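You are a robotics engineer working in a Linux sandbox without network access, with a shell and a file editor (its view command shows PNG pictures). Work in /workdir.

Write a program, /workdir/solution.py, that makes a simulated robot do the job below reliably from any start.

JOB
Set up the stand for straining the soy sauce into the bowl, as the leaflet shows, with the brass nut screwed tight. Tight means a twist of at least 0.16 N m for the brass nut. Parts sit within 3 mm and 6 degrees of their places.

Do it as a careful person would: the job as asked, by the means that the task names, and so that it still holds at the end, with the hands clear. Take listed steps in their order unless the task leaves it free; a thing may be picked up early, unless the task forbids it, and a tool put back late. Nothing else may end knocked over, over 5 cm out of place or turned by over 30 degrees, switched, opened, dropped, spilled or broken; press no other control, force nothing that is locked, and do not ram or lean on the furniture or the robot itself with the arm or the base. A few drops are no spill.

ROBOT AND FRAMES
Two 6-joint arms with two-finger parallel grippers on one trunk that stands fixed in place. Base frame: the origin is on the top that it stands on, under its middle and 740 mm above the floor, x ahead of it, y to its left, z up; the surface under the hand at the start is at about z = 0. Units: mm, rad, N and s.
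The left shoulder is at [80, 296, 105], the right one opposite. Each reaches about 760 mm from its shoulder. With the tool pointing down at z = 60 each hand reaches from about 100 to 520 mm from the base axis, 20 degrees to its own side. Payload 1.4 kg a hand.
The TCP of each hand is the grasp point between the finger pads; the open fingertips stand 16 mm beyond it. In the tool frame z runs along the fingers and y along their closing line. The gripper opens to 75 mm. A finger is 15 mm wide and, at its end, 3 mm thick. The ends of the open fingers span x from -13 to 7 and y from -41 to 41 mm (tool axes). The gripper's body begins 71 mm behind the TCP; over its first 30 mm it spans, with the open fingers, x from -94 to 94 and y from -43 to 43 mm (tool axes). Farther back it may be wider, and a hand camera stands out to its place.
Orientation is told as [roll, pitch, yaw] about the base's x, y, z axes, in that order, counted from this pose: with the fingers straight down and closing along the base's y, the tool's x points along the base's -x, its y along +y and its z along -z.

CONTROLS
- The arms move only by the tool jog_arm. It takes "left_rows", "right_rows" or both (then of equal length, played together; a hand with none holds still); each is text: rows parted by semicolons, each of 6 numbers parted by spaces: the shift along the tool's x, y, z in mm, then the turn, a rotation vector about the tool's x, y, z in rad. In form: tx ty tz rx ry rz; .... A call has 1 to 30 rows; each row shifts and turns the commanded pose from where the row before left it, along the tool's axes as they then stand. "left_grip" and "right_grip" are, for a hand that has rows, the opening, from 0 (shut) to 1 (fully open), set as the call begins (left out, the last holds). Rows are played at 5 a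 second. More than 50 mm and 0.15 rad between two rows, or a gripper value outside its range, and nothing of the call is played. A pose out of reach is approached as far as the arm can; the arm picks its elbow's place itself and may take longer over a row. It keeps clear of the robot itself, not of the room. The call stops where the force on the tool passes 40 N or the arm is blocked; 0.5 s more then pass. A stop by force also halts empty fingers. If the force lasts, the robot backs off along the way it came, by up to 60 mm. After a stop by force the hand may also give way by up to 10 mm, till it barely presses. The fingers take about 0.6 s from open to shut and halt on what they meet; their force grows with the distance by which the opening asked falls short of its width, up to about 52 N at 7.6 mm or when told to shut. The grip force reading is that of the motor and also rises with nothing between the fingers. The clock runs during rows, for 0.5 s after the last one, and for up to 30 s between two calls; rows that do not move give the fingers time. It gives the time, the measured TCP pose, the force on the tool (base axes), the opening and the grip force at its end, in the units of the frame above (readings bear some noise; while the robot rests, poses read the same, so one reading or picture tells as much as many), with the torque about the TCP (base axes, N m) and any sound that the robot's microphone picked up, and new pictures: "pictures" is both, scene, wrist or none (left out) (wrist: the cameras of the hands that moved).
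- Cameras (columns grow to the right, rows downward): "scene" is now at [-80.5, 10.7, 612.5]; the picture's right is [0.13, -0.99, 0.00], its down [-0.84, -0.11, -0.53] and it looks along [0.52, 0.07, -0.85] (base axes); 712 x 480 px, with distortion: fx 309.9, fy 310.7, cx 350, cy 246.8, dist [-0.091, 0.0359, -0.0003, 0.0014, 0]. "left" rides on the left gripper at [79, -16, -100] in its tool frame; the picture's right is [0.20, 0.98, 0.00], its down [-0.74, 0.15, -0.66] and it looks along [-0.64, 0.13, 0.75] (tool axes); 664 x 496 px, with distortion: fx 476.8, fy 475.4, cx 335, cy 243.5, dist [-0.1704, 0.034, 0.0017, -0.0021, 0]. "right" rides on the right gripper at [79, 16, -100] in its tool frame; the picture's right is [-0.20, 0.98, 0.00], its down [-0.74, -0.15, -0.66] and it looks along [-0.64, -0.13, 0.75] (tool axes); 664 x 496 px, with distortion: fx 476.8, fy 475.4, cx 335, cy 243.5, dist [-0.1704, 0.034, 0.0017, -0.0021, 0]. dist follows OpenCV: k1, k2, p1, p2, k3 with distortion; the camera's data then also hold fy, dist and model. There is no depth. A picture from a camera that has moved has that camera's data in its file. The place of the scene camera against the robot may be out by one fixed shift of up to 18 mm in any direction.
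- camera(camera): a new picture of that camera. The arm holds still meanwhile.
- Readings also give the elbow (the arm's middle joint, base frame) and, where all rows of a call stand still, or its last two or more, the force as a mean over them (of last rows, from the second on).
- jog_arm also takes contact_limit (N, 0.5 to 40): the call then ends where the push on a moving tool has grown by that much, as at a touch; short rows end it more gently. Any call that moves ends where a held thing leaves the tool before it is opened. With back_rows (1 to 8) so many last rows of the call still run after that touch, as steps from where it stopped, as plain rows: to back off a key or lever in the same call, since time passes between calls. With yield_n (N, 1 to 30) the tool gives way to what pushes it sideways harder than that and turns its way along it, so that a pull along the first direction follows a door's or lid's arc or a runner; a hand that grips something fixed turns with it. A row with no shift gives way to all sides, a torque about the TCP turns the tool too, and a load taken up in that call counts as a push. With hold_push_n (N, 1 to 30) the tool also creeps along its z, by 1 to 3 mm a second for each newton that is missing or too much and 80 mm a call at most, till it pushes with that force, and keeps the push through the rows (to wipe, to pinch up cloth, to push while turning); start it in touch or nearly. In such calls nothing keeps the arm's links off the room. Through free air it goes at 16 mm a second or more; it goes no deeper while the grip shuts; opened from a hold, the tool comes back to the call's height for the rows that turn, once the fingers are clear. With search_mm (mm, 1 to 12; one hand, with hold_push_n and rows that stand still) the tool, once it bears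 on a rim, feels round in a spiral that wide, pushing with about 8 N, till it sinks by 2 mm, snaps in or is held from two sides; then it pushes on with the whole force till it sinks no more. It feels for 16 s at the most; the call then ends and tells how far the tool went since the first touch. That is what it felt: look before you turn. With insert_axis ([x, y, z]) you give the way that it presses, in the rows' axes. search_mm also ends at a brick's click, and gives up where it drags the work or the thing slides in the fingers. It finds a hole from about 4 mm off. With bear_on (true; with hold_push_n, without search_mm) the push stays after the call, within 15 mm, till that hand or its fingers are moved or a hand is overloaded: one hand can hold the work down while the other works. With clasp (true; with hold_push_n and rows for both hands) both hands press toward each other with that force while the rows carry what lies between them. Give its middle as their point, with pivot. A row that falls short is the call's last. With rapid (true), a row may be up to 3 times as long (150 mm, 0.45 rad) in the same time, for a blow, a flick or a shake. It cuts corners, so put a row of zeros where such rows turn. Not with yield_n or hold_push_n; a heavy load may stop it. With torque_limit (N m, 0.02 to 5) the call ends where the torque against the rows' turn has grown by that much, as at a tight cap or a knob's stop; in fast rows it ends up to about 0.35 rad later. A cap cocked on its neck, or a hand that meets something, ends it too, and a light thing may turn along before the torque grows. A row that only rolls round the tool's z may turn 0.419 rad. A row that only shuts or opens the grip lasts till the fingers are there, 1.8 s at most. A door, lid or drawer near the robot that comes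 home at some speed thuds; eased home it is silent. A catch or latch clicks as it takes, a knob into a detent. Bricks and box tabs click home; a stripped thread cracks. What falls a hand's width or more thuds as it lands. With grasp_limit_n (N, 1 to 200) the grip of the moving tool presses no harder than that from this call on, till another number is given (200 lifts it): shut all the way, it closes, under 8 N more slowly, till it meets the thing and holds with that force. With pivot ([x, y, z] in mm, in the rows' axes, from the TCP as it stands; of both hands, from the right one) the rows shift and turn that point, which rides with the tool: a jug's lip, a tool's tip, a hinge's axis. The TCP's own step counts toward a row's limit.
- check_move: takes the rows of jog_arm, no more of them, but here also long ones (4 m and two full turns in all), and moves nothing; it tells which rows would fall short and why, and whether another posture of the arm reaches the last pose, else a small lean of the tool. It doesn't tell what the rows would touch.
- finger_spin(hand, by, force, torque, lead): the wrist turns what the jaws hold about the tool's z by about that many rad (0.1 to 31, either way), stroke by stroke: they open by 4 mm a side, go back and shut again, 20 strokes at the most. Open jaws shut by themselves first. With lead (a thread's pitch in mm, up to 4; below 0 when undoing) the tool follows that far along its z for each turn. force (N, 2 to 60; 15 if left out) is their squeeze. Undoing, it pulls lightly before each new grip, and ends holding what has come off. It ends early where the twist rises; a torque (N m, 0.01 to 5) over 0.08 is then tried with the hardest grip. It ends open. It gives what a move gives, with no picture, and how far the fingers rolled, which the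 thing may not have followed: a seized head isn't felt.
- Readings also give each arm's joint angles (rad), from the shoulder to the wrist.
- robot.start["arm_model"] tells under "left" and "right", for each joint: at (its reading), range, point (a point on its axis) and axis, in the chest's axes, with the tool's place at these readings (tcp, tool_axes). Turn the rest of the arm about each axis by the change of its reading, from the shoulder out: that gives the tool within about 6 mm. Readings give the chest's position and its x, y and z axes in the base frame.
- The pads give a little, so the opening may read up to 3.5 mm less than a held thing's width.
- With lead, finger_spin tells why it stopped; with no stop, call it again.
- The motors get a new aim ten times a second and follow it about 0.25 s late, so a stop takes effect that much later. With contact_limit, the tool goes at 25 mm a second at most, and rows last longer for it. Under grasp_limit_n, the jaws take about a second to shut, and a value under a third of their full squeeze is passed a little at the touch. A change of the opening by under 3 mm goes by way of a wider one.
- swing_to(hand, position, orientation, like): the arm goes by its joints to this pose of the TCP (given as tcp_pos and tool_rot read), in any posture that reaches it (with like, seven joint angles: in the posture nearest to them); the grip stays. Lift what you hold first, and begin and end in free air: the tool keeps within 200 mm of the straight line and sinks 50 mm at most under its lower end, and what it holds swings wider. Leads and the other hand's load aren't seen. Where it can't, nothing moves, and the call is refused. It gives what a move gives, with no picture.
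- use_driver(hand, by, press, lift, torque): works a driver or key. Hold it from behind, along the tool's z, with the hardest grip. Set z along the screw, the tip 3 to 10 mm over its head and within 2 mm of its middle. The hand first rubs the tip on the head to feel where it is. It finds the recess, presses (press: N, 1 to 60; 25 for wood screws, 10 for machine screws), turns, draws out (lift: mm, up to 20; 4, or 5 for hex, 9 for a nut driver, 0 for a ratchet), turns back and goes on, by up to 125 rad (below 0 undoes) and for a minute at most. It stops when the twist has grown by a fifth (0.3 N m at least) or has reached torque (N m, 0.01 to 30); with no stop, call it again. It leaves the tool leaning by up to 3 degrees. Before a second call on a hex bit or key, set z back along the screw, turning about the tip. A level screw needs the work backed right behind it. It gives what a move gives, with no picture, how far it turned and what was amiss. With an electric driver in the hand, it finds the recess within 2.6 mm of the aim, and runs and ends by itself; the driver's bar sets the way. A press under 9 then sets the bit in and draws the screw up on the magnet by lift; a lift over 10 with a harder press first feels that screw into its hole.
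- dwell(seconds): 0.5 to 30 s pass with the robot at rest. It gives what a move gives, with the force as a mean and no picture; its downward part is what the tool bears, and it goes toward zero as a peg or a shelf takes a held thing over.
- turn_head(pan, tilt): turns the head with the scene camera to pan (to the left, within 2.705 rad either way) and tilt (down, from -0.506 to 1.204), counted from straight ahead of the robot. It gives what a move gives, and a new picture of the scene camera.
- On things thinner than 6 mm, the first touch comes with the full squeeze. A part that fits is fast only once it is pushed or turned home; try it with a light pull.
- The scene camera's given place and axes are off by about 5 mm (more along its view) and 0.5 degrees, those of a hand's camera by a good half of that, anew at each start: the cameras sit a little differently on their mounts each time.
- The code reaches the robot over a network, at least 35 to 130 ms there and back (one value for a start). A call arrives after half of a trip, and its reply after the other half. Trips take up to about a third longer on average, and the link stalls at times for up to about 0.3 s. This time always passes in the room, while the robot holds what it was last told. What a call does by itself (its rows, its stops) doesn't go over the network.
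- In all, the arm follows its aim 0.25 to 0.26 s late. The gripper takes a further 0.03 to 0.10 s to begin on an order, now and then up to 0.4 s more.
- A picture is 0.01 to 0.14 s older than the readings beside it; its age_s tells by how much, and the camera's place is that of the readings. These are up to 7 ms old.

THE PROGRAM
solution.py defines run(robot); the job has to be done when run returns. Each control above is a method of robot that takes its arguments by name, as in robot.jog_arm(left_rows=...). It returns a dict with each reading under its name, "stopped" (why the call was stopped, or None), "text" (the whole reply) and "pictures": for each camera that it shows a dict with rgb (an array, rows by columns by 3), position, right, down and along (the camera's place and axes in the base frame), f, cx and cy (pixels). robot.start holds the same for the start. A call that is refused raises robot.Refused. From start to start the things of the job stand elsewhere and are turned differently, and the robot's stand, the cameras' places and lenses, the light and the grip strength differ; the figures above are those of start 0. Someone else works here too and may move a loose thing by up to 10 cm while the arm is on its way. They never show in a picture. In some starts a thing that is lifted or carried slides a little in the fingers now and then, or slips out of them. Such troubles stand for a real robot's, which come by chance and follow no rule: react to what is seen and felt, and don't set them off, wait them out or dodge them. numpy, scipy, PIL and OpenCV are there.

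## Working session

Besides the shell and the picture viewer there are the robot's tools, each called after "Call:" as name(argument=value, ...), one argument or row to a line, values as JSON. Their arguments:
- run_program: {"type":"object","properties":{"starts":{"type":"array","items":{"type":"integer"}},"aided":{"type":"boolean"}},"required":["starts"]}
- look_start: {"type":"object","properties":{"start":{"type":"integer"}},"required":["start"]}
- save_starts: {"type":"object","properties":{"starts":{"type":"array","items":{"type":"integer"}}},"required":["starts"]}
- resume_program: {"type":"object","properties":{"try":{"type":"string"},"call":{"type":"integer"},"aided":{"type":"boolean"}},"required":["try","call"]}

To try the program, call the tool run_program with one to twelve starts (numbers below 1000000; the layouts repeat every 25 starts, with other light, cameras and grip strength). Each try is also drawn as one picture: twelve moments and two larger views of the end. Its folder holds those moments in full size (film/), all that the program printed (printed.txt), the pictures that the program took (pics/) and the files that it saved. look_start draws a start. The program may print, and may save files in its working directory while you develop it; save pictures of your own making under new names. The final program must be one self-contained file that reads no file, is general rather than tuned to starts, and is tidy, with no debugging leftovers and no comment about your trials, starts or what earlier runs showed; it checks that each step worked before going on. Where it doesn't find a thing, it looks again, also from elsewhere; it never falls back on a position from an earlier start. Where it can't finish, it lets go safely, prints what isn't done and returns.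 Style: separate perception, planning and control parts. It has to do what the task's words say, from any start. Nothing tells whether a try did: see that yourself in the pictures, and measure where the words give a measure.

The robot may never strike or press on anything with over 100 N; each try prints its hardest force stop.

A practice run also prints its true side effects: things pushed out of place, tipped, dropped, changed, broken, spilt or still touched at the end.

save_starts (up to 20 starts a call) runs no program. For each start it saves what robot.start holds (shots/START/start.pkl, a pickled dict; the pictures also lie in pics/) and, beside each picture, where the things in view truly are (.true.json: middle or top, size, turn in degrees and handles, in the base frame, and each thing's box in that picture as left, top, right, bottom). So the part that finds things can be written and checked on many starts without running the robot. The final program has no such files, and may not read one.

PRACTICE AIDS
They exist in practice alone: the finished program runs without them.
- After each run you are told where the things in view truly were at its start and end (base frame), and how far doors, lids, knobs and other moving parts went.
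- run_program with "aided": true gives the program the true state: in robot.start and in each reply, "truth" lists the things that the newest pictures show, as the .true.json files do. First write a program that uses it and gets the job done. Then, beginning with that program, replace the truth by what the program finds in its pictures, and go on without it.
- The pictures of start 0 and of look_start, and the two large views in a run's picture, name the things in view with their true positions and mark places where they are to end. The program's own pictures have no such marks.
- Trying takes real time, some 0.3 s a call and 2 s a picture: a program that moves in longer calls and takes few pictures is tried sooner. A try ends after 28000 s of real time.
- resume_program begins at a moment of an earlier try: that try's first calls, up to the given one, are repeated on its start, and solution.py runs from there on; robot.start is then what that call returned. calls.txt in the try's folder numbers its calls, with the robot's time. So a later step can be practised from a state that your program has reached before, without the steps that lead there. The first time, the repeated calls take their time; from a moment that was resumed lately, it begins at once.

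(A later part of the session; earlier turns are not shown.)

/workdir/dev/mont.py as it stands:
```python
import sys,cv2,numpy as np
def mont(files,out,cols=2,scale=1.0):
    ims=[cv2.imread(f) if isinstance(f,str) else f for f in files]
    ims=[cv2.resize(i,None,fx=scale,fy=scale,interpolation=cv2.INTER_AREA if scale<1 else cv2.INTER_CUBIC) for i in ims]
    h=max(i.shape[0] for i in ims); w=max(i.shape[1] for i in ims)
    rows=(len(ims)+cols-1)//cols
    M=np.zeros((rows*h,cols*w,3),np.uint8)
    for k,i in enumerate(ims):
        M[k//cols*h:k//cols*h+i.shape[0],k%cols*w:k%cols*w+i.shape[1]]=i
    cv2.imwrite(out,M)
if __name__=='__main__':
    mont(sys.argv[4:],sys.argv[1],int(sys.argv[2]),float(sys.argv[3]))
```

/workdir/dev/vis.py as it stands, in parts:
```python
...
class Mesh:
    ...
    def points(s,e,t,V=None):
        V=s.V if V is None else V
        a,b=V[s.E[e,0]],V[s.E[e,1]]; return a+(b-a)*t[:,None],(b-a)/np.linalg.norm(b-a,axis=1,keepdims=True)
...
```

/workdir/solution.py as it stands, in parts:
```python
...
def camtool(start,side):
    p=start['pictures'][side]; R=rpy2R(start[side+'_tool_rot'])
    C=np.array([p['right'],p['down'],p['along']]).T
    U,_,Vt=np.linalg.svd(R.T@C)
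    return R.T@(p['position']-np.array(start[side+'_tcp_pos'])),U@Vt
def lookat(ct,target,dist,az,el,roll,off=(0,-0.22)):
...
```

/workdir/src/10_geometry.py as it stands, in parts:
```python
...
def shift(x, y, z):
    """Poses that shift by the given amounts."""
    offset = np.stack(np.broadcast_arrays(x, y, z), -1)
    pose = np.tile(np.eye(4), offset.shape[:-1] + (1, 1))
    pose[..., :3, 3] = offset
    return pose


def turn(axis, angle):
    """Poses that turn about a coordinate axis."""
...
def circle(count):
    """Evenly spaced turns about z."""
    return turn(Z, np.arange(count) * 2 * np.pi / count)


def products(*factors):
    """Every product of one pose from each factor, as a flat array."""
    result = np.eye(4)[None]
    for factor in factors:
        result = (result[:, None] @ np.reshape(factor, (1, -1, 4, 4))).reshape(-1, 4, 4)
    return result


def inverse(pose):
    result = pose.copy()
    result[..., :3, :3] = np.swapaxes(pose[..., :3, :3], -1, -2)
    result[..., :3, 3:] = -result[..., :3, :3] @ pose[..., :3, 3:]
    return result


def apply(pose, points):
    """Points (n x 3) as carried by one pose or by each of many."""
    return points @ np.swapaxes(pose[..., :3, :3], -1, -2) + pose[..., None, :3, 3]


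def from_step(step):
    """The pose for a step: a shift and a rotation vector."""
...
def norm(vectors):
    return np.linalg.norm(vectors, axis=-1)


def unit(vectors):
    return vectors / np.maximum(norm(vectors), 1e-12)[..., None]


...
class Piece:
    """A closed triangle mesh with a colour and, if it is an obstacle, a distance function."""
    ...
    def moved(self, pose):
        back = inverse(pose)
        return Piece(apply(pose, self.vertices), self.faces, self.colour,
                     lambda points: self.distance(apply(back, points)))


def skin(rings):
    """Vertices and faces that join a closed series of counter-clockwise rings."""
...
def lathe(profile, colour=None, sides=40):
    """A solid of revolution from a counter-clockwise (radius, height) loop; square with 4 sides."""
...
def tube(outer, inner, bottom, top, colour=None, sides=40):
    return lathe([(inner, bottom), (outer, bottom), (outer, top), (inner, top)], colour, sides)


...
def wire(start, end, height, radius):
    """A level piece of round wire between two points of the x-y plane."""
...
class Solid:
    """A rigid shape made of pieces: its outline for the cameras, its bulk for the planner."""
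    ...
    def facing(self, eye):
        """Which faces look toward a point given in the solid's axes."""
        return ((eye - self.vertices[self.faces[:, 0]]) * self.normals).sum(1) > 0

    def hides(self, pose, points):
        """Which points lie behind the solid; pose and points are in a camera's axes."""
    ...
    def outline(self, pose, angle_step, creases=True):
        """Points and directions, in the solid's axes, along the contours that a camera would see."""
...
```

View /workdir/view/m1.png

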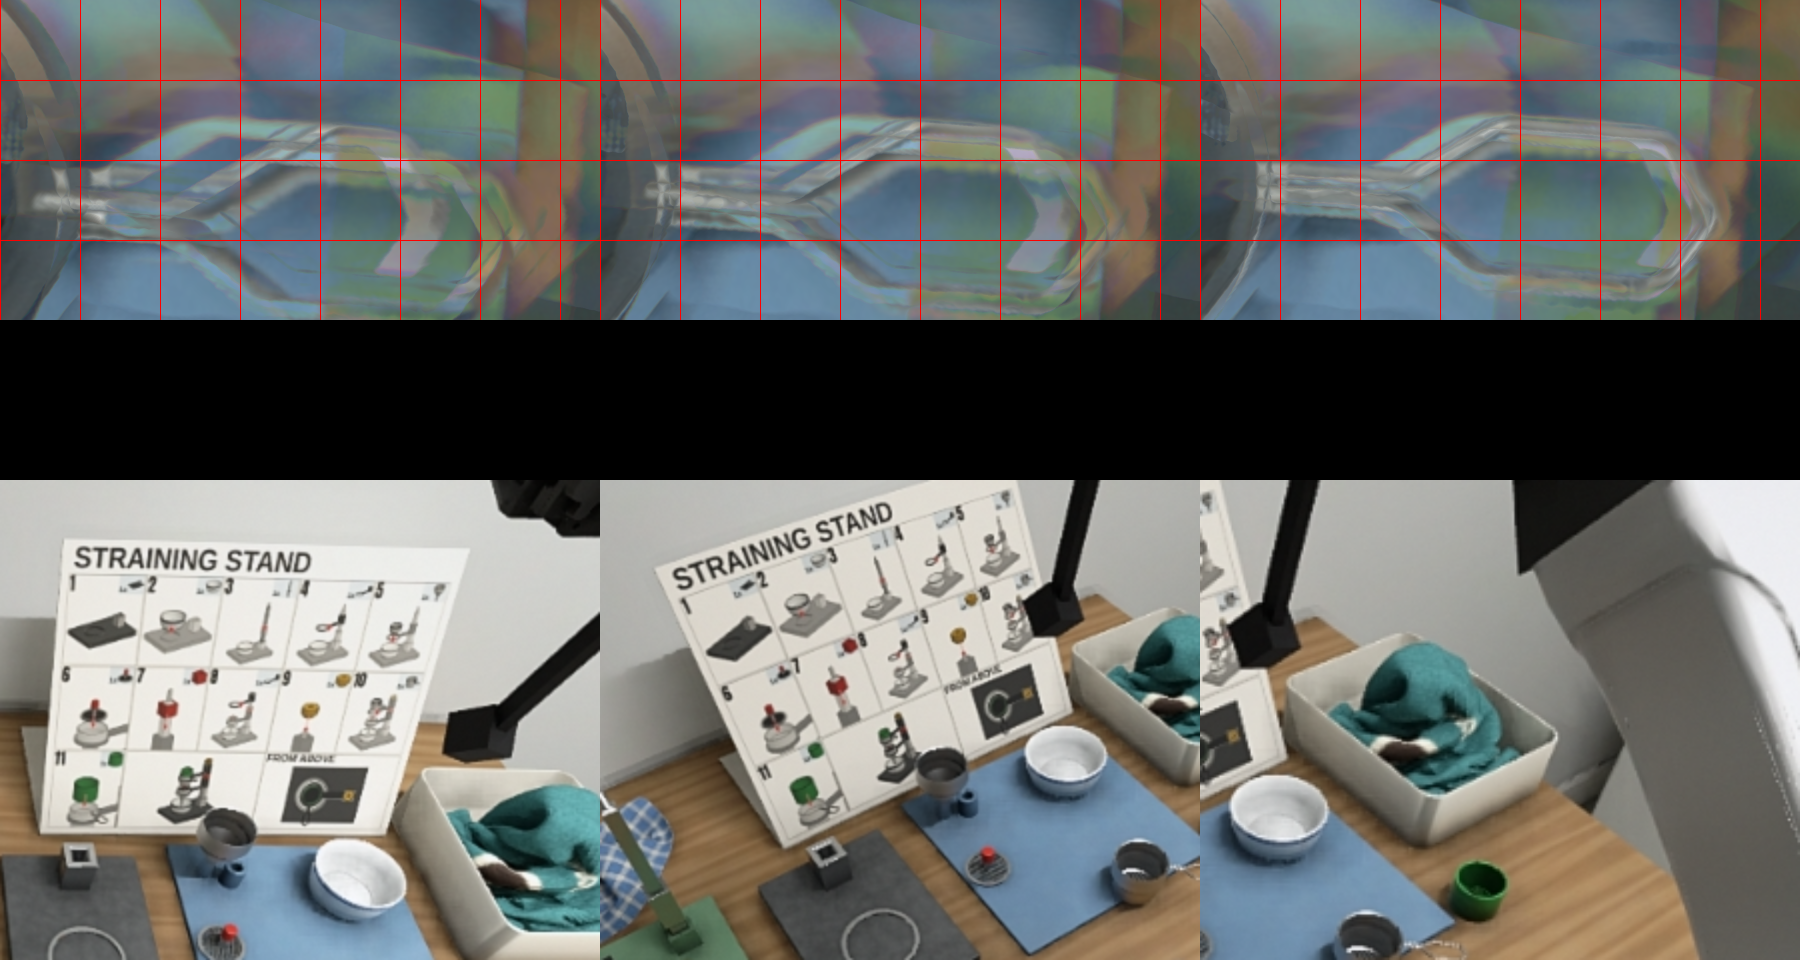

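```bash
cd /workdir/src && cat > 20_robot.py <<'E'
# =============================================================================
# Models: the robot
# =============================================================================

SIDES = {"left": 1, "right": -1}
FULL_OPENING = 75.0
DOWN = turn(Y, np.pi)

UPPER_ARM, FOREARM, FOREARM_RISE, WRIST, SHOULDER = 264.0, 245.0, 60.0, 74.0, 20.0
JOINT_AXES = [Z, Y, Y, Y, Z, X]
JOINT_PLACES = [np.eye(4), shift(SHOULDER, 0, 0), shift(0, 0, UPPER_ARM) @ turn(Y, -np.pi / 2),
                shift(FOREARM, 0, FOREARM_RISE), shift(WRIST, 0, 0), np.eye(4)]
WRIST_TO_TOOL = turn(Y, np.pi / 2) @ shift(44, 0, 166.3)
JOINT_LOW = np.array([-2.58, -1.535, 0.035, -1.535, -1.535, -2.059])
JOINT_HIGH = np.array([2.58, 2.059, 3.054, 1.535, 1.535, 2.059])
LINK_MASSES = np.array([0.1, 1.47, 0.98, 0.47, 0.36, 0.6])
LINK_MIDDLES = np.array([(0, 0, 0), (0, 0, 132), (122, 0, 55), (55, 0, 50), (35, 0, 0), (85, 0, -5)], float)
GRAVITY = 9.81
PARKED = np.array([0.0, -0.6, 1.45, 0.7, 0.0, 0.0])

ARM_FEET = {side: shift(60, 300 * sign, 105) for side, sign in SIDES.items()}
CAMERA_MOUNTS = {"left": from_step([78.8, -16.4, -100.1, -0.5995, -0.4880, 1.3035]),
                 "right": from_step([78.8, 16.4, -100.1, -0.5150, -0.6324, 1.6897])}

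# Cross-sections of a finger in tool axes: z, front x, back x, inner y, outer y (from the pad's plane).
FINGER = np.array([(15.8, 6.4, -2.8, 0.2, 2.4), (14.8, 6.8, -4.9, 0.1, 2.9), (0.0, 6.7, -18.5, 0.3, 5.5),
                   (-11.9, 6.9, -29.2, 1.0, 7.6), (-25.0, 7.0, -41.0, 1.75, 12.9), (-38.0, 7.2, -53.2, 2.6, 18.3),
                   (-53.8, 6.4, -92.2, 3.2, 25.3), (-62.0, 7.7, -94.0, 3.2, 25.0)])

# Spheres that enclose the arm's links: link, centre, radius.
ARM_SPHERES = ([(1, (0, 0, z), 42) for z in (60, 110, 160, 210)] + [(2, (0, 0, 0), 55), (2, (20, 0, 50), 52)]
               + [(2, (x, 0, 58), 38) for x in (70, 115, 160, 205)]
               + [(3, (0, 0, 0), 48), (3, (35, 0, 40), 45), (3, (74, 0, 48), 45), (4, (0, 0, 0), 42)])
# Capsules for the robot's fixed parts: two ends and a radius.
MAST = [((0, 0, 0), (0, 0, 10), 52), ((0, 0, 0), (-60, 0, 560), 36), ((-60, 0, 590), (-60, 0, 640), 90)]


def read_joints(reply, side):
    """The six joint angles of an arm, each about its link's own axis."""
    q, sign = reply[side + "_joint angles"], SIDES[side]
    return np.array([-sign * q[0], q[1], q[3], q[4], sign * (q[5] - np.pi / 2), -sign * q[6]])


def read_tool(reply, side):
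    pose = shift(*reply[side + "_tcp_pos"])
    pose[:3, :3] = Rotation.from_euler("xyz", reply[side + "_tool_rot"]).as_matrix()
    return pose @ DOWN


def link_poses(joints):
    """The poses of the six links in the axes of the arm's foot, for one posture or many."""
    poses = [np.eye(4)]
    for index, (axis, place) in enumerate(zip(JOINT_AXES, JOINT_PLACES)):
        poses.append(poses[-1] @ place @ turn(axis, joints[..., index]))
    return np.stack(poses[1:], -3)


def tool_pose(joints):
    return link_poses(joints)[..., 5, :, :] @ WRIST_TO_TOOL


def solve_joints(tool):
    """The elbow-up posture for tool poses in the axes of the arm's foot; NaN where out of reach."""
    wrist = tool @ inverse(WRIST_TO_TOOL)
    yaw = np.arctan2(wrist[..., 1, 3], wrist[..., 0, 3])
    local = turn(Z, -yaw) @ wrist
    pitch = np.arctan2(-local[..., 2, 0], local[..., 0, 0])
    out = local[..., 0, 3] - SHOULDER - WRIST * np.cos(pitch)
    up = local[..., 2, 3] + WRIST * np.sin(pitch)
    lower = np.hypot(FOREARM, FOREARM_RISE)
    cosine = (out ** 2 + up ** 2 - UPPER_ARM ** 2 - lower ** 2) / (2 * UPPER_ARM * lower)
    bend = np.arccos(np.where(abs(cosine) < 1, cosine, np.nan))
    shoulder = np.arctan2(out, up) - np.arctan2(lower * np.sin(bend), UPPER_ARM + lower * np.cos(bend))
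    elbow = bend + np.arctan2(FOREARM_RISE, FOREARM)
    return np.stack([yaw, shoulder, elbow, pitch - shoulder - elbow + np.pi / 2,
                     np.arcsin(np.clip(local[..., 1, 0], -1, 1)), np.arctan2(-local[..., 1, 2], local[..., 1, 1])], -1)


def joint_torques(joints, link, point, force):
    """The torques (N m) that a force at a point of a link puts on the joints."""
    links = link_poses(joints)
    axes = np.stack([links[..., index, :3, axis] for index, axis in enumerate(JOINT_AXES)], -2)
    levers = apply(links[..., link, :, :], np.reshape(point, (1, 3))) - links[..., :3, 3]
    return (np.cross(levers, force) * axes).sum(-1) * (np.arange(6) <= link) / 1000


def weight_torques(joints):
    """The torques that the arm's own weight puts on its joints."""
    return sum(joint_torques(joints, link, middle, -GRAVITY * mass * UP)
               for link, (middle, mass) in enumerate(zip(LINK_MIDDLES, LINK_MASSES)))


def tool_torques(joints, point, force):
    """The joint torques for a force (base axes) at a point given in tool axes."""
    return joint_torques(joints, 5, apply(WRIST_TO_TOOL, np.reshape(point, (1, 3))), force)


def finger_solid(opening):
    """Both fingers as the hand's camera sees them."""
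    rings = [[(back, outer, z), (front, outer, z), (front, inner, z), (back, inner, z)]
             for z, front, back, inner, outer in FINGER]
    caps = [np.tile(np.mean(rings[i], 0), (4, 1)) for i in (0, -1)]
    vertices, faces = skin(np.array([caps[0], *rings, caps[1]]) + (0, opening / 2, 0))
    return Solid(Piece(vertices, faces), Piece(vertices * (1, -1, 1), faces[:, ::-1]))


@lru_cache(maxsize=None)
def hand_spheres(side, opening):
    """Spheres (centres in tool axes, radii) that cover a hand; the radii include a safety gap."""
    finger = []
    for z in (16, 12, 7, 1, -6, -14, -22, -30, -38, -46, -54, -62):
        front, back, inner, outer = (np.interp(-z, -FINGER[:, 0], FINGER[:, i]) for i in range(1, 5))
        back -= 8 * np.exp(-((z + 42) / 12) ** 2)
        layers = np.linspace(inner, outer, 2 if z > -30 else 3) + opening / 2
        across = np.linspace(back, front, 3 + int((front - back) / 14))
        finger += [(x, y, z, np.interp(-z, (0, 60), (0, 2.5))) for x in across for y in layers
                   if y in layers[[0, -1]] or x in across[[0, -1]]]
    rack = [(x, y, -75, 13) for x in np.linspace(-88, 0, 7) for y in np.linspace(-36, 36, 5)]
    rack += [(x, y * (opening / 2 + 15), -70, 12) for x in np.linspace(-88, 0, 6) for y in (-1, 1)]
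    body = [(-44, 0, -105, 38), (-44, 0, -135, 38), (-88, 10, -92, 22), (-88, -10, -92, 22)]
    body += [(x, -x / 5 * SIDES[side], -104, 12) for x in (0, 20, 40, 60)] + [(81, -17 * SIDES[side], -101, 25)]
    spheres = np.vstack([finger, np.multiply(finger, (1, -1, 1, 1)), rack, body])
    return spheres[:, :3], spheres[:, 3]
E
cat > 25_kit.py <<'E'
# =============================================================================
# Models: the kit and the other things on the table
# =============================================================================

ROUND, SQUARE, PLAIN = circle(24), circle(4), circle(1)
SOCKET_X, RING_REACH, BASE_HEIGHT, BOARD_HEIGHT = 70.0, 105.0, 20.0, 8.0
POST_HOLDER = shift(85, -85, BOARD_HEIGHT)


@dataclass(eq=False)
class Kind:
    """What is known beforehand about one kind of thing."""
    solid: Solid
    symmetry: np.ndarray                         # poses that leave it looking the same
    rests: list = field(default_factory=lambda: [np.eye(4)])  # ways it can lie on a flat top
    pinches: list = field(default_factory=list)  # (pose with y along the jaws, width, steepest lean)
    mass: float = 0.0
    balance: tuple = (0.0, 0.0, 0.0)             # its centre of mass


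def leaned(*degrees):
    return [turn(Y, np.radians(angle)) for angle in degrees]


def across(width, heights, directions=PLAIN):
    """Pinches straight across a part's axis."""
    return [(shift(0, 0, height) @ direction, width, np.pi) for height in heights for direction in directions]


def cup_handle():
    half = np.array([(28, 1.5), (44, 1.5), (58, 9.3), (77, 9.3), (84.5, 1.5)])
    loop = np.vstack([half, half[::-1] * (1, -1)])
    return [wire(a, b, 42, 1.1) for a, b in zip(loop, loop[1:])]


BASE = Kind(Solid(
    box((-105, -75, 0), (105, 75, BASE_HEIGHT), "slate"),
    lathe([(8.3, 20), (16, 20), (16, 59), (10.1, 59), (8.3, 57.2)], sides=4).moved(shift(SOCKET_X, 0, 0)),
    tube(39.2, 35.6, 20, 23.1).moved(shift(SOCKET_X - RING_REACH, 0, 0))), PLAIN)
GREEN_BOARD = Kind(Solid(
    box((-130, -130, 0), (130, 130, BOARD_HEIGHT), "pale green"),
    tube(14, 8.3, 0, 26, sides=4).moved(POST_HOLDER)), PLAIN)
BLUE_BOARD = Kind(Solid(
    box((-130, -130, 0), (130, 130, BOARD_HEIGHT), "blue"),
    tube(12, 6.5, BOARD_HEIGHT, 32).moved(shift(75, 70, 0))), PLAIN)
LEAFLET = Kind(Solid(box((0, -210, 0), (3, 210, 297), "white").moved(shift(-96, 0, 1) @ turn(Y, 0.47))), PLAIN)
TUB = Kind(Solid(
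    box((-120, -95, 0), (120, 95, 70)),
    lathe([(0, 70), (60, 70), (45, 115), (0, 130)], "teal", 12)), circle(2))

BOWL = Kind(
    Solid(lathe([(0, 0), (33.4, 0), (41, 9.2), (45.2, 22.4), (48.2, 41.8), (45.4, 41.8), (42.4, 22.8),
                 (38.4, 10.8), (30.3, 5.2), (0, 5.2)], "white")),
    ROUND, leaned(0, 180),
    [(shift(0, 45.2, height) @ turn(X, -0.15) @ flip, 4.0, 0.55) for height in (27, 31) for flip in circle(2)],
    0.10, (0, 0, 16))
POST = Kind(
    Solid(lathe([(0, 0), (8, 0), (8, 40), (11, 40), (11, 86), (7, 86), (7, 189), (4, 192), (0, 192)], "steel", 4),
          lathe([(0, 192), (3.8, 192), (3.8, 209), (3, 210), (0, 210)], sides=16)),
    SQUARE, leaned(0, 87.5), across(14, range(105, 176, 14)), 0.30, (0, 0, 85))
RING_ARM = Kind(
    Solid(tube(13, 7.3, 0, 44, "black", 4),
          tube(33.2, 25.3, 0, 5, "black").moved(shift(-RING_REACH, 0, 0)),
          box((-74, -8.9, 0), (-12, 8.9, 4.99), "black")),
    PLAIN, [np.eye(4), turn(Y, np.radians(163))] + [turn(Y, 0.19) @ turn(X, side * np.pi / 2) for side in (1, -1)],
    across(26, (22, 28, 34), SQUARE), 0.07, (-38, 0, 13))
FUNNEL = Kind(
    Solid(lathe([(3, 0), (5.9, 0), (5.9, 27.3), (24.4, 51.4), (24.4, 59.2), (29, 59.2), (29, 77.4), (26.7, 77.4),
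                 (26.7, 62.3), (23.6, 62.3), (23.2, 52), (3, 28)], "steel")),
    ROUND, leaned(0, 69, 180), across(58, (66, 69)), 0.05, (0, 0, 55))
DISC = Kind(
    Solid(tube(25.2, 21.4, 0, 3.2, "steel"),
          lathe([(0, 1), (21.4, 1), (21.4, 1.5), (3, 1.5), (3, 18), (0, 18)], "steel"),
          lathe([(0, 17.8), (6.8, 17.8), (6.8, 30.3), (0, 30.3)], "red", 20)),
    ROUND, leaned(0, 124), across(13.6, (21, 24)), 0.02, (0, 0, 7))
SPACER = Kind(
    Solid(tube(12, 7.4, 0, 20, "red", 4)),
    products(SQUARE, [np.eye(4), shift(0, 0, 20) @ turn(Y, np.pi)]), leaned(0, 90), across(24, (7, 10, 13)),
    0.01, (0, 0, 10))
NUT = Kind(
    Solid(lathe([(4.3, 0), (7.2, 0), (7.2, 4.9), (14.3, 4.9), (14.3, 17), (4.3, 17)], "yellow", 32)),
    ROUND, leaned(0, 35, 90, 180), across(29, (9, 11, 13)), 0.06, (0, 0, 10))
CUP = Kind(
    Solid(lathe([(0, 0), (24.3, 0), (24.3, 26.1), (29.1, 26.1), (29.1, 44.3), (26.8, 44.3), (26.8, 29),
                 (23.6, 29), (23.0, 2.5), (0, 2.5)], "steel"), *cup_handle()),
    PLAIN, leaned(0, 180) + [turn(X, side * 1.39) for side in (1, -1)], across(58, (33, 36), ROUND),
    0.05, (4, 0, 24))
BASKET = Kind(
    Solid(lathe([(0, 0), (24.9, 0), (24.9, 33.6), (22.4, 33.6), (22.4, 2.5), (0, 2.5)], "green")),
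    ROUND, leaned(0, 90, 180), across(50, (17, 22, 25)), 0.02, (0, 0, 14))

FURNITURE = {"base": BASE, "green board": GREEN_BOARD, "blue board": BLUE_BOARD, "leaflet": LEAFLET, "tub": TUB}


@dataclass
class Step:
    """One step of the leaflet: a part goes straight down onto its seat."""
    part: str
    kind: Kind
    host: str            # the thing that carries it
    seat: np.ndarray     # its pose in the host's axes
    travel: float        # from first touch to the seat
    play: float          # how far off the seat's axis it can end up


STEPS = [
    Step("bowl", BOWL, "base", shift(SOCKET_X - RING_REACH, 0, BASE_HEIGHT), 4, 1.5),
    Step("post", POST, "base", shift(SOCKET_X, 0, BASE_HEIGHT), 39, 0.3),
    Step("lower arm", RING_ARM, "post", shift(0, 0, 86), 124, 0.3),
    Step("funnel", FUNNEL, "lower arm", shift(-RING_REACH, 0, 5 - 59.2), 59, 0.7),
    Step("gauze disc", DISC, "funnel", shift(0, 0, 62.3), 15, 1.0),
    Step("spacer", SPACER, "post", shift(0, 0, 130), 80, 0.3),
    Step("upper arm", RING_ARM, "post", shift(0, 0, 150), 60, 0.3),
    Step("nut", NUT, "post", shift(0, 0, 194), 16, 0.3),
    Step("cup", CUP, "upper arm", shift(-RING_REACH, 0, 5 - 26.1) @ turn(Z, -np.pi / 2), 26, 0.7),
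    Step("basket", BASKET, "cup", shift(0, 0, 29), 15, 1.2),
]
E
cat > 30_view.py <<'E'
# =============================================================================
# Perception: pictures
# =============================================================================

def ramp(values, zero, one):
    return np.clip((values - zero) / (one - zero), 0, 1)


class View:
    """One picture with its lens: projection, edges and colours."""

    def __init__(self, picture):
        self.rgb = picture["rgb"]
        self.size = np.array(self.rgb.shape[1::-1])
        self.focal = np.array([picture["f"], picture["fy"]])
        self.centre = np.array([picture["cx"], picture["cy"]])
        self.distortion = np.array(picture["dist"], float)
        self.told_pose = shift(*picture["position"])
        self.told_pose[:3, :3] = Rotation.from_matrix(
            np.array([picture["right"], picture["down"], picture["along"]]).T).as_matrix()
        self.smooth = 16 * np.sqrt(cv2.GaussianBlur(self.rgb.astype(np.float32), (0, 0), 0.7) + 8)
        self.covered = np.zeros(self.rgb.shape[:2], bool)
        self.white = np.ones(3, np.float32)
        self.colour_maps = {}

    def project(self, points):
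        flat = points[..., :2] / np.maximum(points[..., 2:], 1e-3)
        square = np.minimum((flat * flat).sum(-1, keepdims=True), 2.2)
        k1, k2, p1, p2, k3 = self.distortion
        bent = (flat * (1 + square * (k1 + square * (k2 + square * k3)))
                + 2 * flat[..., :1] * flat[..., 1:] * [p1, p2] + (square + 2 * flat * flat) * [p2, p1])
        return bent * self.focal + self.centre

    def rays(self, pixels):
        matrix = np.array([[self.focal[0], 0, self.centre[0]], [0, self.focal[1], self.centre[1]], [0, 0, 1]])
        flat = cv2.undistortPointsIter(np.array(pixels, float).reshape(-1, 1, 2), matrix, self.distortion,
                                       None, None, (cv2.TERM_CRITERIA_COUNT, 20, 0))[:, 0]
        return np.c_[flat, np.ones(len(flat))]

    def lookup(self, image, pixels):
        index = np.clip(np.round(pixels), 0, self.size - 1).astype(int)
        return image[index[..., 1], index[..., 0]]

    def shows(self, points, border=4):
        """Which points (camera axes) fall on the uncovered picture."""
        pixels = self.project(points)
        return ((norm(points[:, :2]) < 1.48 * points[:, 2]) & (points[:, 2] > 20) & (pixels > border).all(1)
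                & (pixels < self.size - 1 - border).all(1) & ~self.lookup(self.covered, pixels))

    def silhouette(self, solid, pose, grow=0):
        """The pixels that a solid covers, widened by some pixels."""
        mask = np.zeros(self.covered.shape, np.uint8)
        corners = apply(pose, solid.vertices)[solid.faces[solid.facing(inverse(pose)[:3, 3])]]
        corners = corners[(corners[..., 2] > 10).all(1)]
        rims = corners[:, :, None] + (np.roll(corners, -1, 1) - corners)[:, :, None] * np.arange(3)[:, None] / 3
        for polygon in np.clip(self.project(rims.reshape(-1, 9, 3)), -4000, 4000):
            cv2.fillPoly(mask, [np.round(polygon).astype(np.int32)], 1)
        return cv2.dilate(mask, cv2.getStructuringElement(cv2.MORPH_ELLIPSE, (2 * grow + 1,) * 2)) > 0

    def contour(self, pose, points, directions):
        """Pixels and normals of contour points, and how far a step of the pose moves each along its normal."""
        seen = apply(pose, points)
        pixels = self.project(seen)
        gradients = (self.project(seen[:, None] + 0.01 * pose[:3, :3].T) - pixels[:, None]) / 0.01
        tangents = unit((gradients * directions[..., None]).sum(1))
        normals = np.c_[tangents[:, 1], -tangents[:, 0]]
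        slopes = (gradients * normals[:, None]).sum(2)
        return pixels, normals, np.c_[slopes, np.cross(points, slopes)]

    def edges(self, pixels, normals, reach):
        """The four clearest edges across each normal: their offsets, and strengths from 0 to 1."""
        offsets = np.arange(-reach - 1, reach + 1.25, 0.5)
        centres = pixels[:, None] + offsets[:, None] * normals[:, None]
        tangents = np.c_[-normals[:, 1], normals[:, 0]]
        grid = centres[:, None] + np.array([-1.5, 0, 1.5])[:, None, None] * tangents[:, None, None]
        lines = cv2.remap(self.smooth, grid.reshape(-1, len(offsets), 2).astype(np.float32), None, cv2.INTER_CUBIC,
                          borderMode=cv2.BORDER_REPLICATE).reshape(len(pixels), 3, -1, 3)
        mean = lines.mean(1)
        rise = norm(mean[:, 2:] - mean[:, :-2])
        before, here, after = rise[:, :-2], rise[:, 1:-1], rise[:, 2:]
        peak = (here >= before) & (here > after) & ~self.lookup(self.covered, centres[:, 2:-2])
        places = offsets[2:-2] + 0.25 * peak * (before - after) / np.minimum(before - 2 * here + after, -1e-6)
        clarity = peak * np.maximum(here - norm(lines[:, 2, 2:-2] - lines[:, 0, 2:-2]) * 2 / 3 - 0.8, 0)
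        best = np.argsort(-clarity, 1)[:, :4]
        return np.take_along_axis(places, best, 1), np.take_along_axis(clarity / (clarity + 4), best, 1)

    @cached_property
    def edge_maps(self):
        """For eight directions, how well each pixel suits an edge with that normal."""
        dx, dy = (cv2.Sobel(self.smooth, cv2.CV_32F, i, 1 - i) / 8 for i in (1, 0))
        xx, xy, yy = (dx * dx).sum(2), (dx * dy).sum(2), (dy * dy).sum(2)
        clarity = np.maximum(np.sqrt(xx + yy) - 0.8, 0) * ~self.covered
        angle = np.arctan2(2 * xy, xx - yy) / 2
        maps = []
        for index in range(8):
            suited = (clarity / (clarity + 4) * np.cos(angle - index * np.pi / 8) ** 16).astype(np.float32)
            suited = cv2.GaussianBlur(cv2.dilate(suited, np.ones((3, 3))), (0, 0), 1.5)
            maps.append(suited - cv2.GaussianBlur(suited, (0, 0), 10))
        return maps

    def daylight(self):
        """The camera's colour cast, taken from the bright things in this picture."""
        pixels = self.rgb[::4, ::4].reshape(-1, 3).astype(np.float32)
        pixels = pixels[pixels.max(1) < 250]
        bright = pixels[pixels.min(1) >= np.percentile(pixels.min(1), 70)]
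        return np.median(bright / bright.mean(1, keepdims=True), 0)

    def colour(self, name):
        """How well each pixel suits a named colour, from 0 to 1."""
        if name not in self.colour_maps:
            balanced = cv2.GaussianBlur(self.rgb.astype(np.float32), (0, 0), 0.6) / self.white
            level = balanced.mean(2)
            r, g, b = np.moveaxis(balanced / (level + 6)[..., None], 2, 0)
            light = level / np.percentile(level[~self.covered], 60)
            self.colour_maps[name] = (COLOURS[name](r, g, b, light) * ~self.covered).astype(np.float32)
        return self.colour_maps[name]


def greyness(r, g, b):
    return ramp(np.maximum.reduce([r, g, b]) - np.minimum.reduce([r, g, b]), 0.34, 0.2)


# Each rule takes the channels divided by their mean, and the brightness relative to the picture's.
COLOURS = {
    "red": lambda r, g, b, light: ramp(r - g, 0.7, 1.1),
    "yellow": lambda r, g, b, light: ramp(g - b, 0.5, 0.75) * ramp(r - g, -0.1, 0.1),
    "green": lambda r, g, b, light: ramp(g - np.maximum(r, b), 0.4, 0.7),
    "pale green": lambda r, g, b, light: ramp(g - r, 0.12, 0.22) * ramp(g - b, 0.1, 0.2),
    "blue": lambda r, g, b, light: ramp(b - r, 0.2, 0.35) * ramp(b - g, 0.05, 0.12),
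    "teal": lambda r, g, b, light: ramp(g - r, 0.35, 0.6) * ramp(g - b, 0.35, 0.2) * ramp(b - g, 0.2, 0.1),
    "white": lambda r, g, b, light: greyness(r, g, b) * ramp(light, 0.9, 1.15),
    "black": lambda r, g, b, light: greyness(r, g, b) * ramp(light, 0.55, 0.35),
    "slate": lambda r, g, b, light: greyness(r, g, b) * ramp(light, 1.0, 0.8),
    "steel": lambda r, g, b, light: greyness(r, g, b),
}
E
cat > /workdir/build.py <<'E'
import glob,sys
src='\n\n'.join(open(f).read() for f in sorted(glob.glob('/workdir/src/*.py')))
open('/workdir/dev/sol.py','w').write(src)
if len(sys.argv)>1:
    if sys.argv[1]=='final': open('/workdir/solution.py','w').write(src)
    else: open('/workdir/solution.py','w').write(src+'\n\n'+'\n\n'.join(open(f).read() for f in sys.argv[1:]))
E
cd /workdir && python3 build.py && cd dev && cat > tru.py <<'E'
from sol import *
import pickle,glob,json,time
from mont import mont
np.set_printoptions(precision=2,suppress=True,linewidth=170)
KN={'catch bowl':BOWL,'square post':POST,'ring arm':RING_ARM,'steel funnel':FUNNEL,'gauze disc':DISC,'red spacer':SPACER,'strainer cup':CUP,'seed basket':BASKET,'brass nut':NUT,'blue board':BLUE_BOARD,'green board':GREEN_BOARD,'slate base':BASE,'washing tub':TUB,'straining stand leaflet':LEAFLET}
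def survey_log(s): return pickle.load(open(glob.glob(f'/workdir/runs/01[12]_start{s}/log.pkl')[0],'rb'))
def truth(L):
    out={}
    for e in L:
        for t in e['rep'].get('truth',[]):
            if t['name'] in KN: out[(t['name'],round(t['centre'][0]/30) if t['name']=='ring arm' else 0,round(t['centre'][1]/30) if t['name']=='ring arm' else 0)]=t
    return list(out.values())
def tpose(t):
    k=KN[t['name']]; yaw=np.radians(t['yaw']+(0 if k in(CUP,TUB) else 90))
    return shift(*t['centre'])@turn(Z,yaw)@shift(*-(k.solid.middle if k not in (TUB,LEAFLET) else np.array([0,0,t['centre'][2]])))
STARTS=[s for s in range(25) if s!=17]
def overlay(view,cam,items,scale=1,col=(255,0,255),im=None):
    if im is None: im=cv2.resize(view.rgb[...,::-1],None,fx=scale,fy=scale,interpolation=cv2.INTER_CUBIC)
    C=inverse(cam)
    for i,(s,M) in enumerate(items):
        P,_=s.outline(C@M,3/view.focal[0]/scale**.5); Xc=apply(C@M,P); Xc=Xc[view.shows(Xc)]
        for s2,M2 in items: Xc=Xc[~s2.hides(C@M2,Xc)]
        for u in (view.project(Xc)+.5)*scale-.5: cv2.circle(im,(int(u[0]*16),int(u[1]*16)),9,col,-1,cv2.LINE_AA,4)
    return im
E
python3 - <<'E'
import time; t0=time.time()
from tru import *
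print(time.time()-t0)
from collections import defaultdict
S=defaultdict(list); ims=[]
for s in STARTS:
    L=survey_log(s); T=truth(L); v=View(L[5]['rep']['pictures']['scene']); w=v.daylight()
    bal=v.rgb/w; lev=bal.mean(2); ch=np.dstack([bal/(lev+6)[...,None],lev/np.percentile(lev,60)])
    if s in(0,5,8,21): ims.append(overlay(v,v.told_pose,[(KN[t['name']].solid,tpose(t)) for t in T],1.3))
    print(s,w,View(L[2]['rep']['pictures']['left']).daylight(),np.percentile(lev,60),len(T))
mont(ims,'../view/m1.png',2)
print(len(hand_spheres('left',40)[0]))
E
```

```text
2.3453543186187744
0 [1.05 1.01 0.95] [1.01 1.02 0.98] 138.05165 15
1 [1.06 1.02 0.92] [0.96 1.02 1.01] 113.566795 15
2 [0.99 1.02 1.  ] [1.02 1.01 0.97] 139.49826 15
3 [1.01 1.02 0.98] [0.98 1.02 1.  ] 134.00151 14
4 [0.99 1.02 0.99] [0.99 1.01 1.  ] 136.99884 14
5 [1.04 1.03 0.93] [0.97 1.03 1.  ] 145.94936 15
6 [1.   1.02 0.99] [0.99 1.01 0.99] 116.61063 14
7 [0.98 1.02 1.  ] [1.04 1.02 0.94] 136.31328 15
8 [1.01 1.01 0.98] [1.01 1.02 0.97] 141.98128 14
9 [1.01 1.01 0.97] [0.99 1.01 0.99] 142.89882 14
10 [1.01 1.02 0.97] [0.99 1.01 0.99] 125.30774 14
11 [0.97 1.02 1.01] [0.91 1.02 1.07] 116.22947 14
12 [0.96 1.02 1.02] [1.01 1.01 0.98] 126.473785 15
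13 [1.01 1.01 0.98] [0.99 1.01 1.  ] 130.66484 14
14 [0.99 1.01 1.  ] [0.99 1.01 1.  ] 113.85861 14
15 [1.03 1.01 0.95] [0.98 1.02 1.  ] 137.40356 15
16 [0.97 1.03 1.  ] [0.97 1.02 1.01] 132.00719 14
18 [1.01 1.01 0.97] [1.04 1.01 0.95] 132.73206 15
19 [1.01 1.   1.  ] [0.97 1.01 1.01] 148.14265 14
20 [1.   1.02 0.98] [0.96 1.02 1.02] 129.23009 15
21 [1.01 1.03 0.97] [1.02 1.03 0.95] 152.07571 14
22 [1.02 1.03 0.95] [0.99 1.02 0.98] 147.21756 15
23 [0.99 1.02 0.99] [0.96 1.02 1.02] 151.06242 14
24 [0.95 1.01 1.03] [0.92 1.02 1.06] 157.11755 14
368
```

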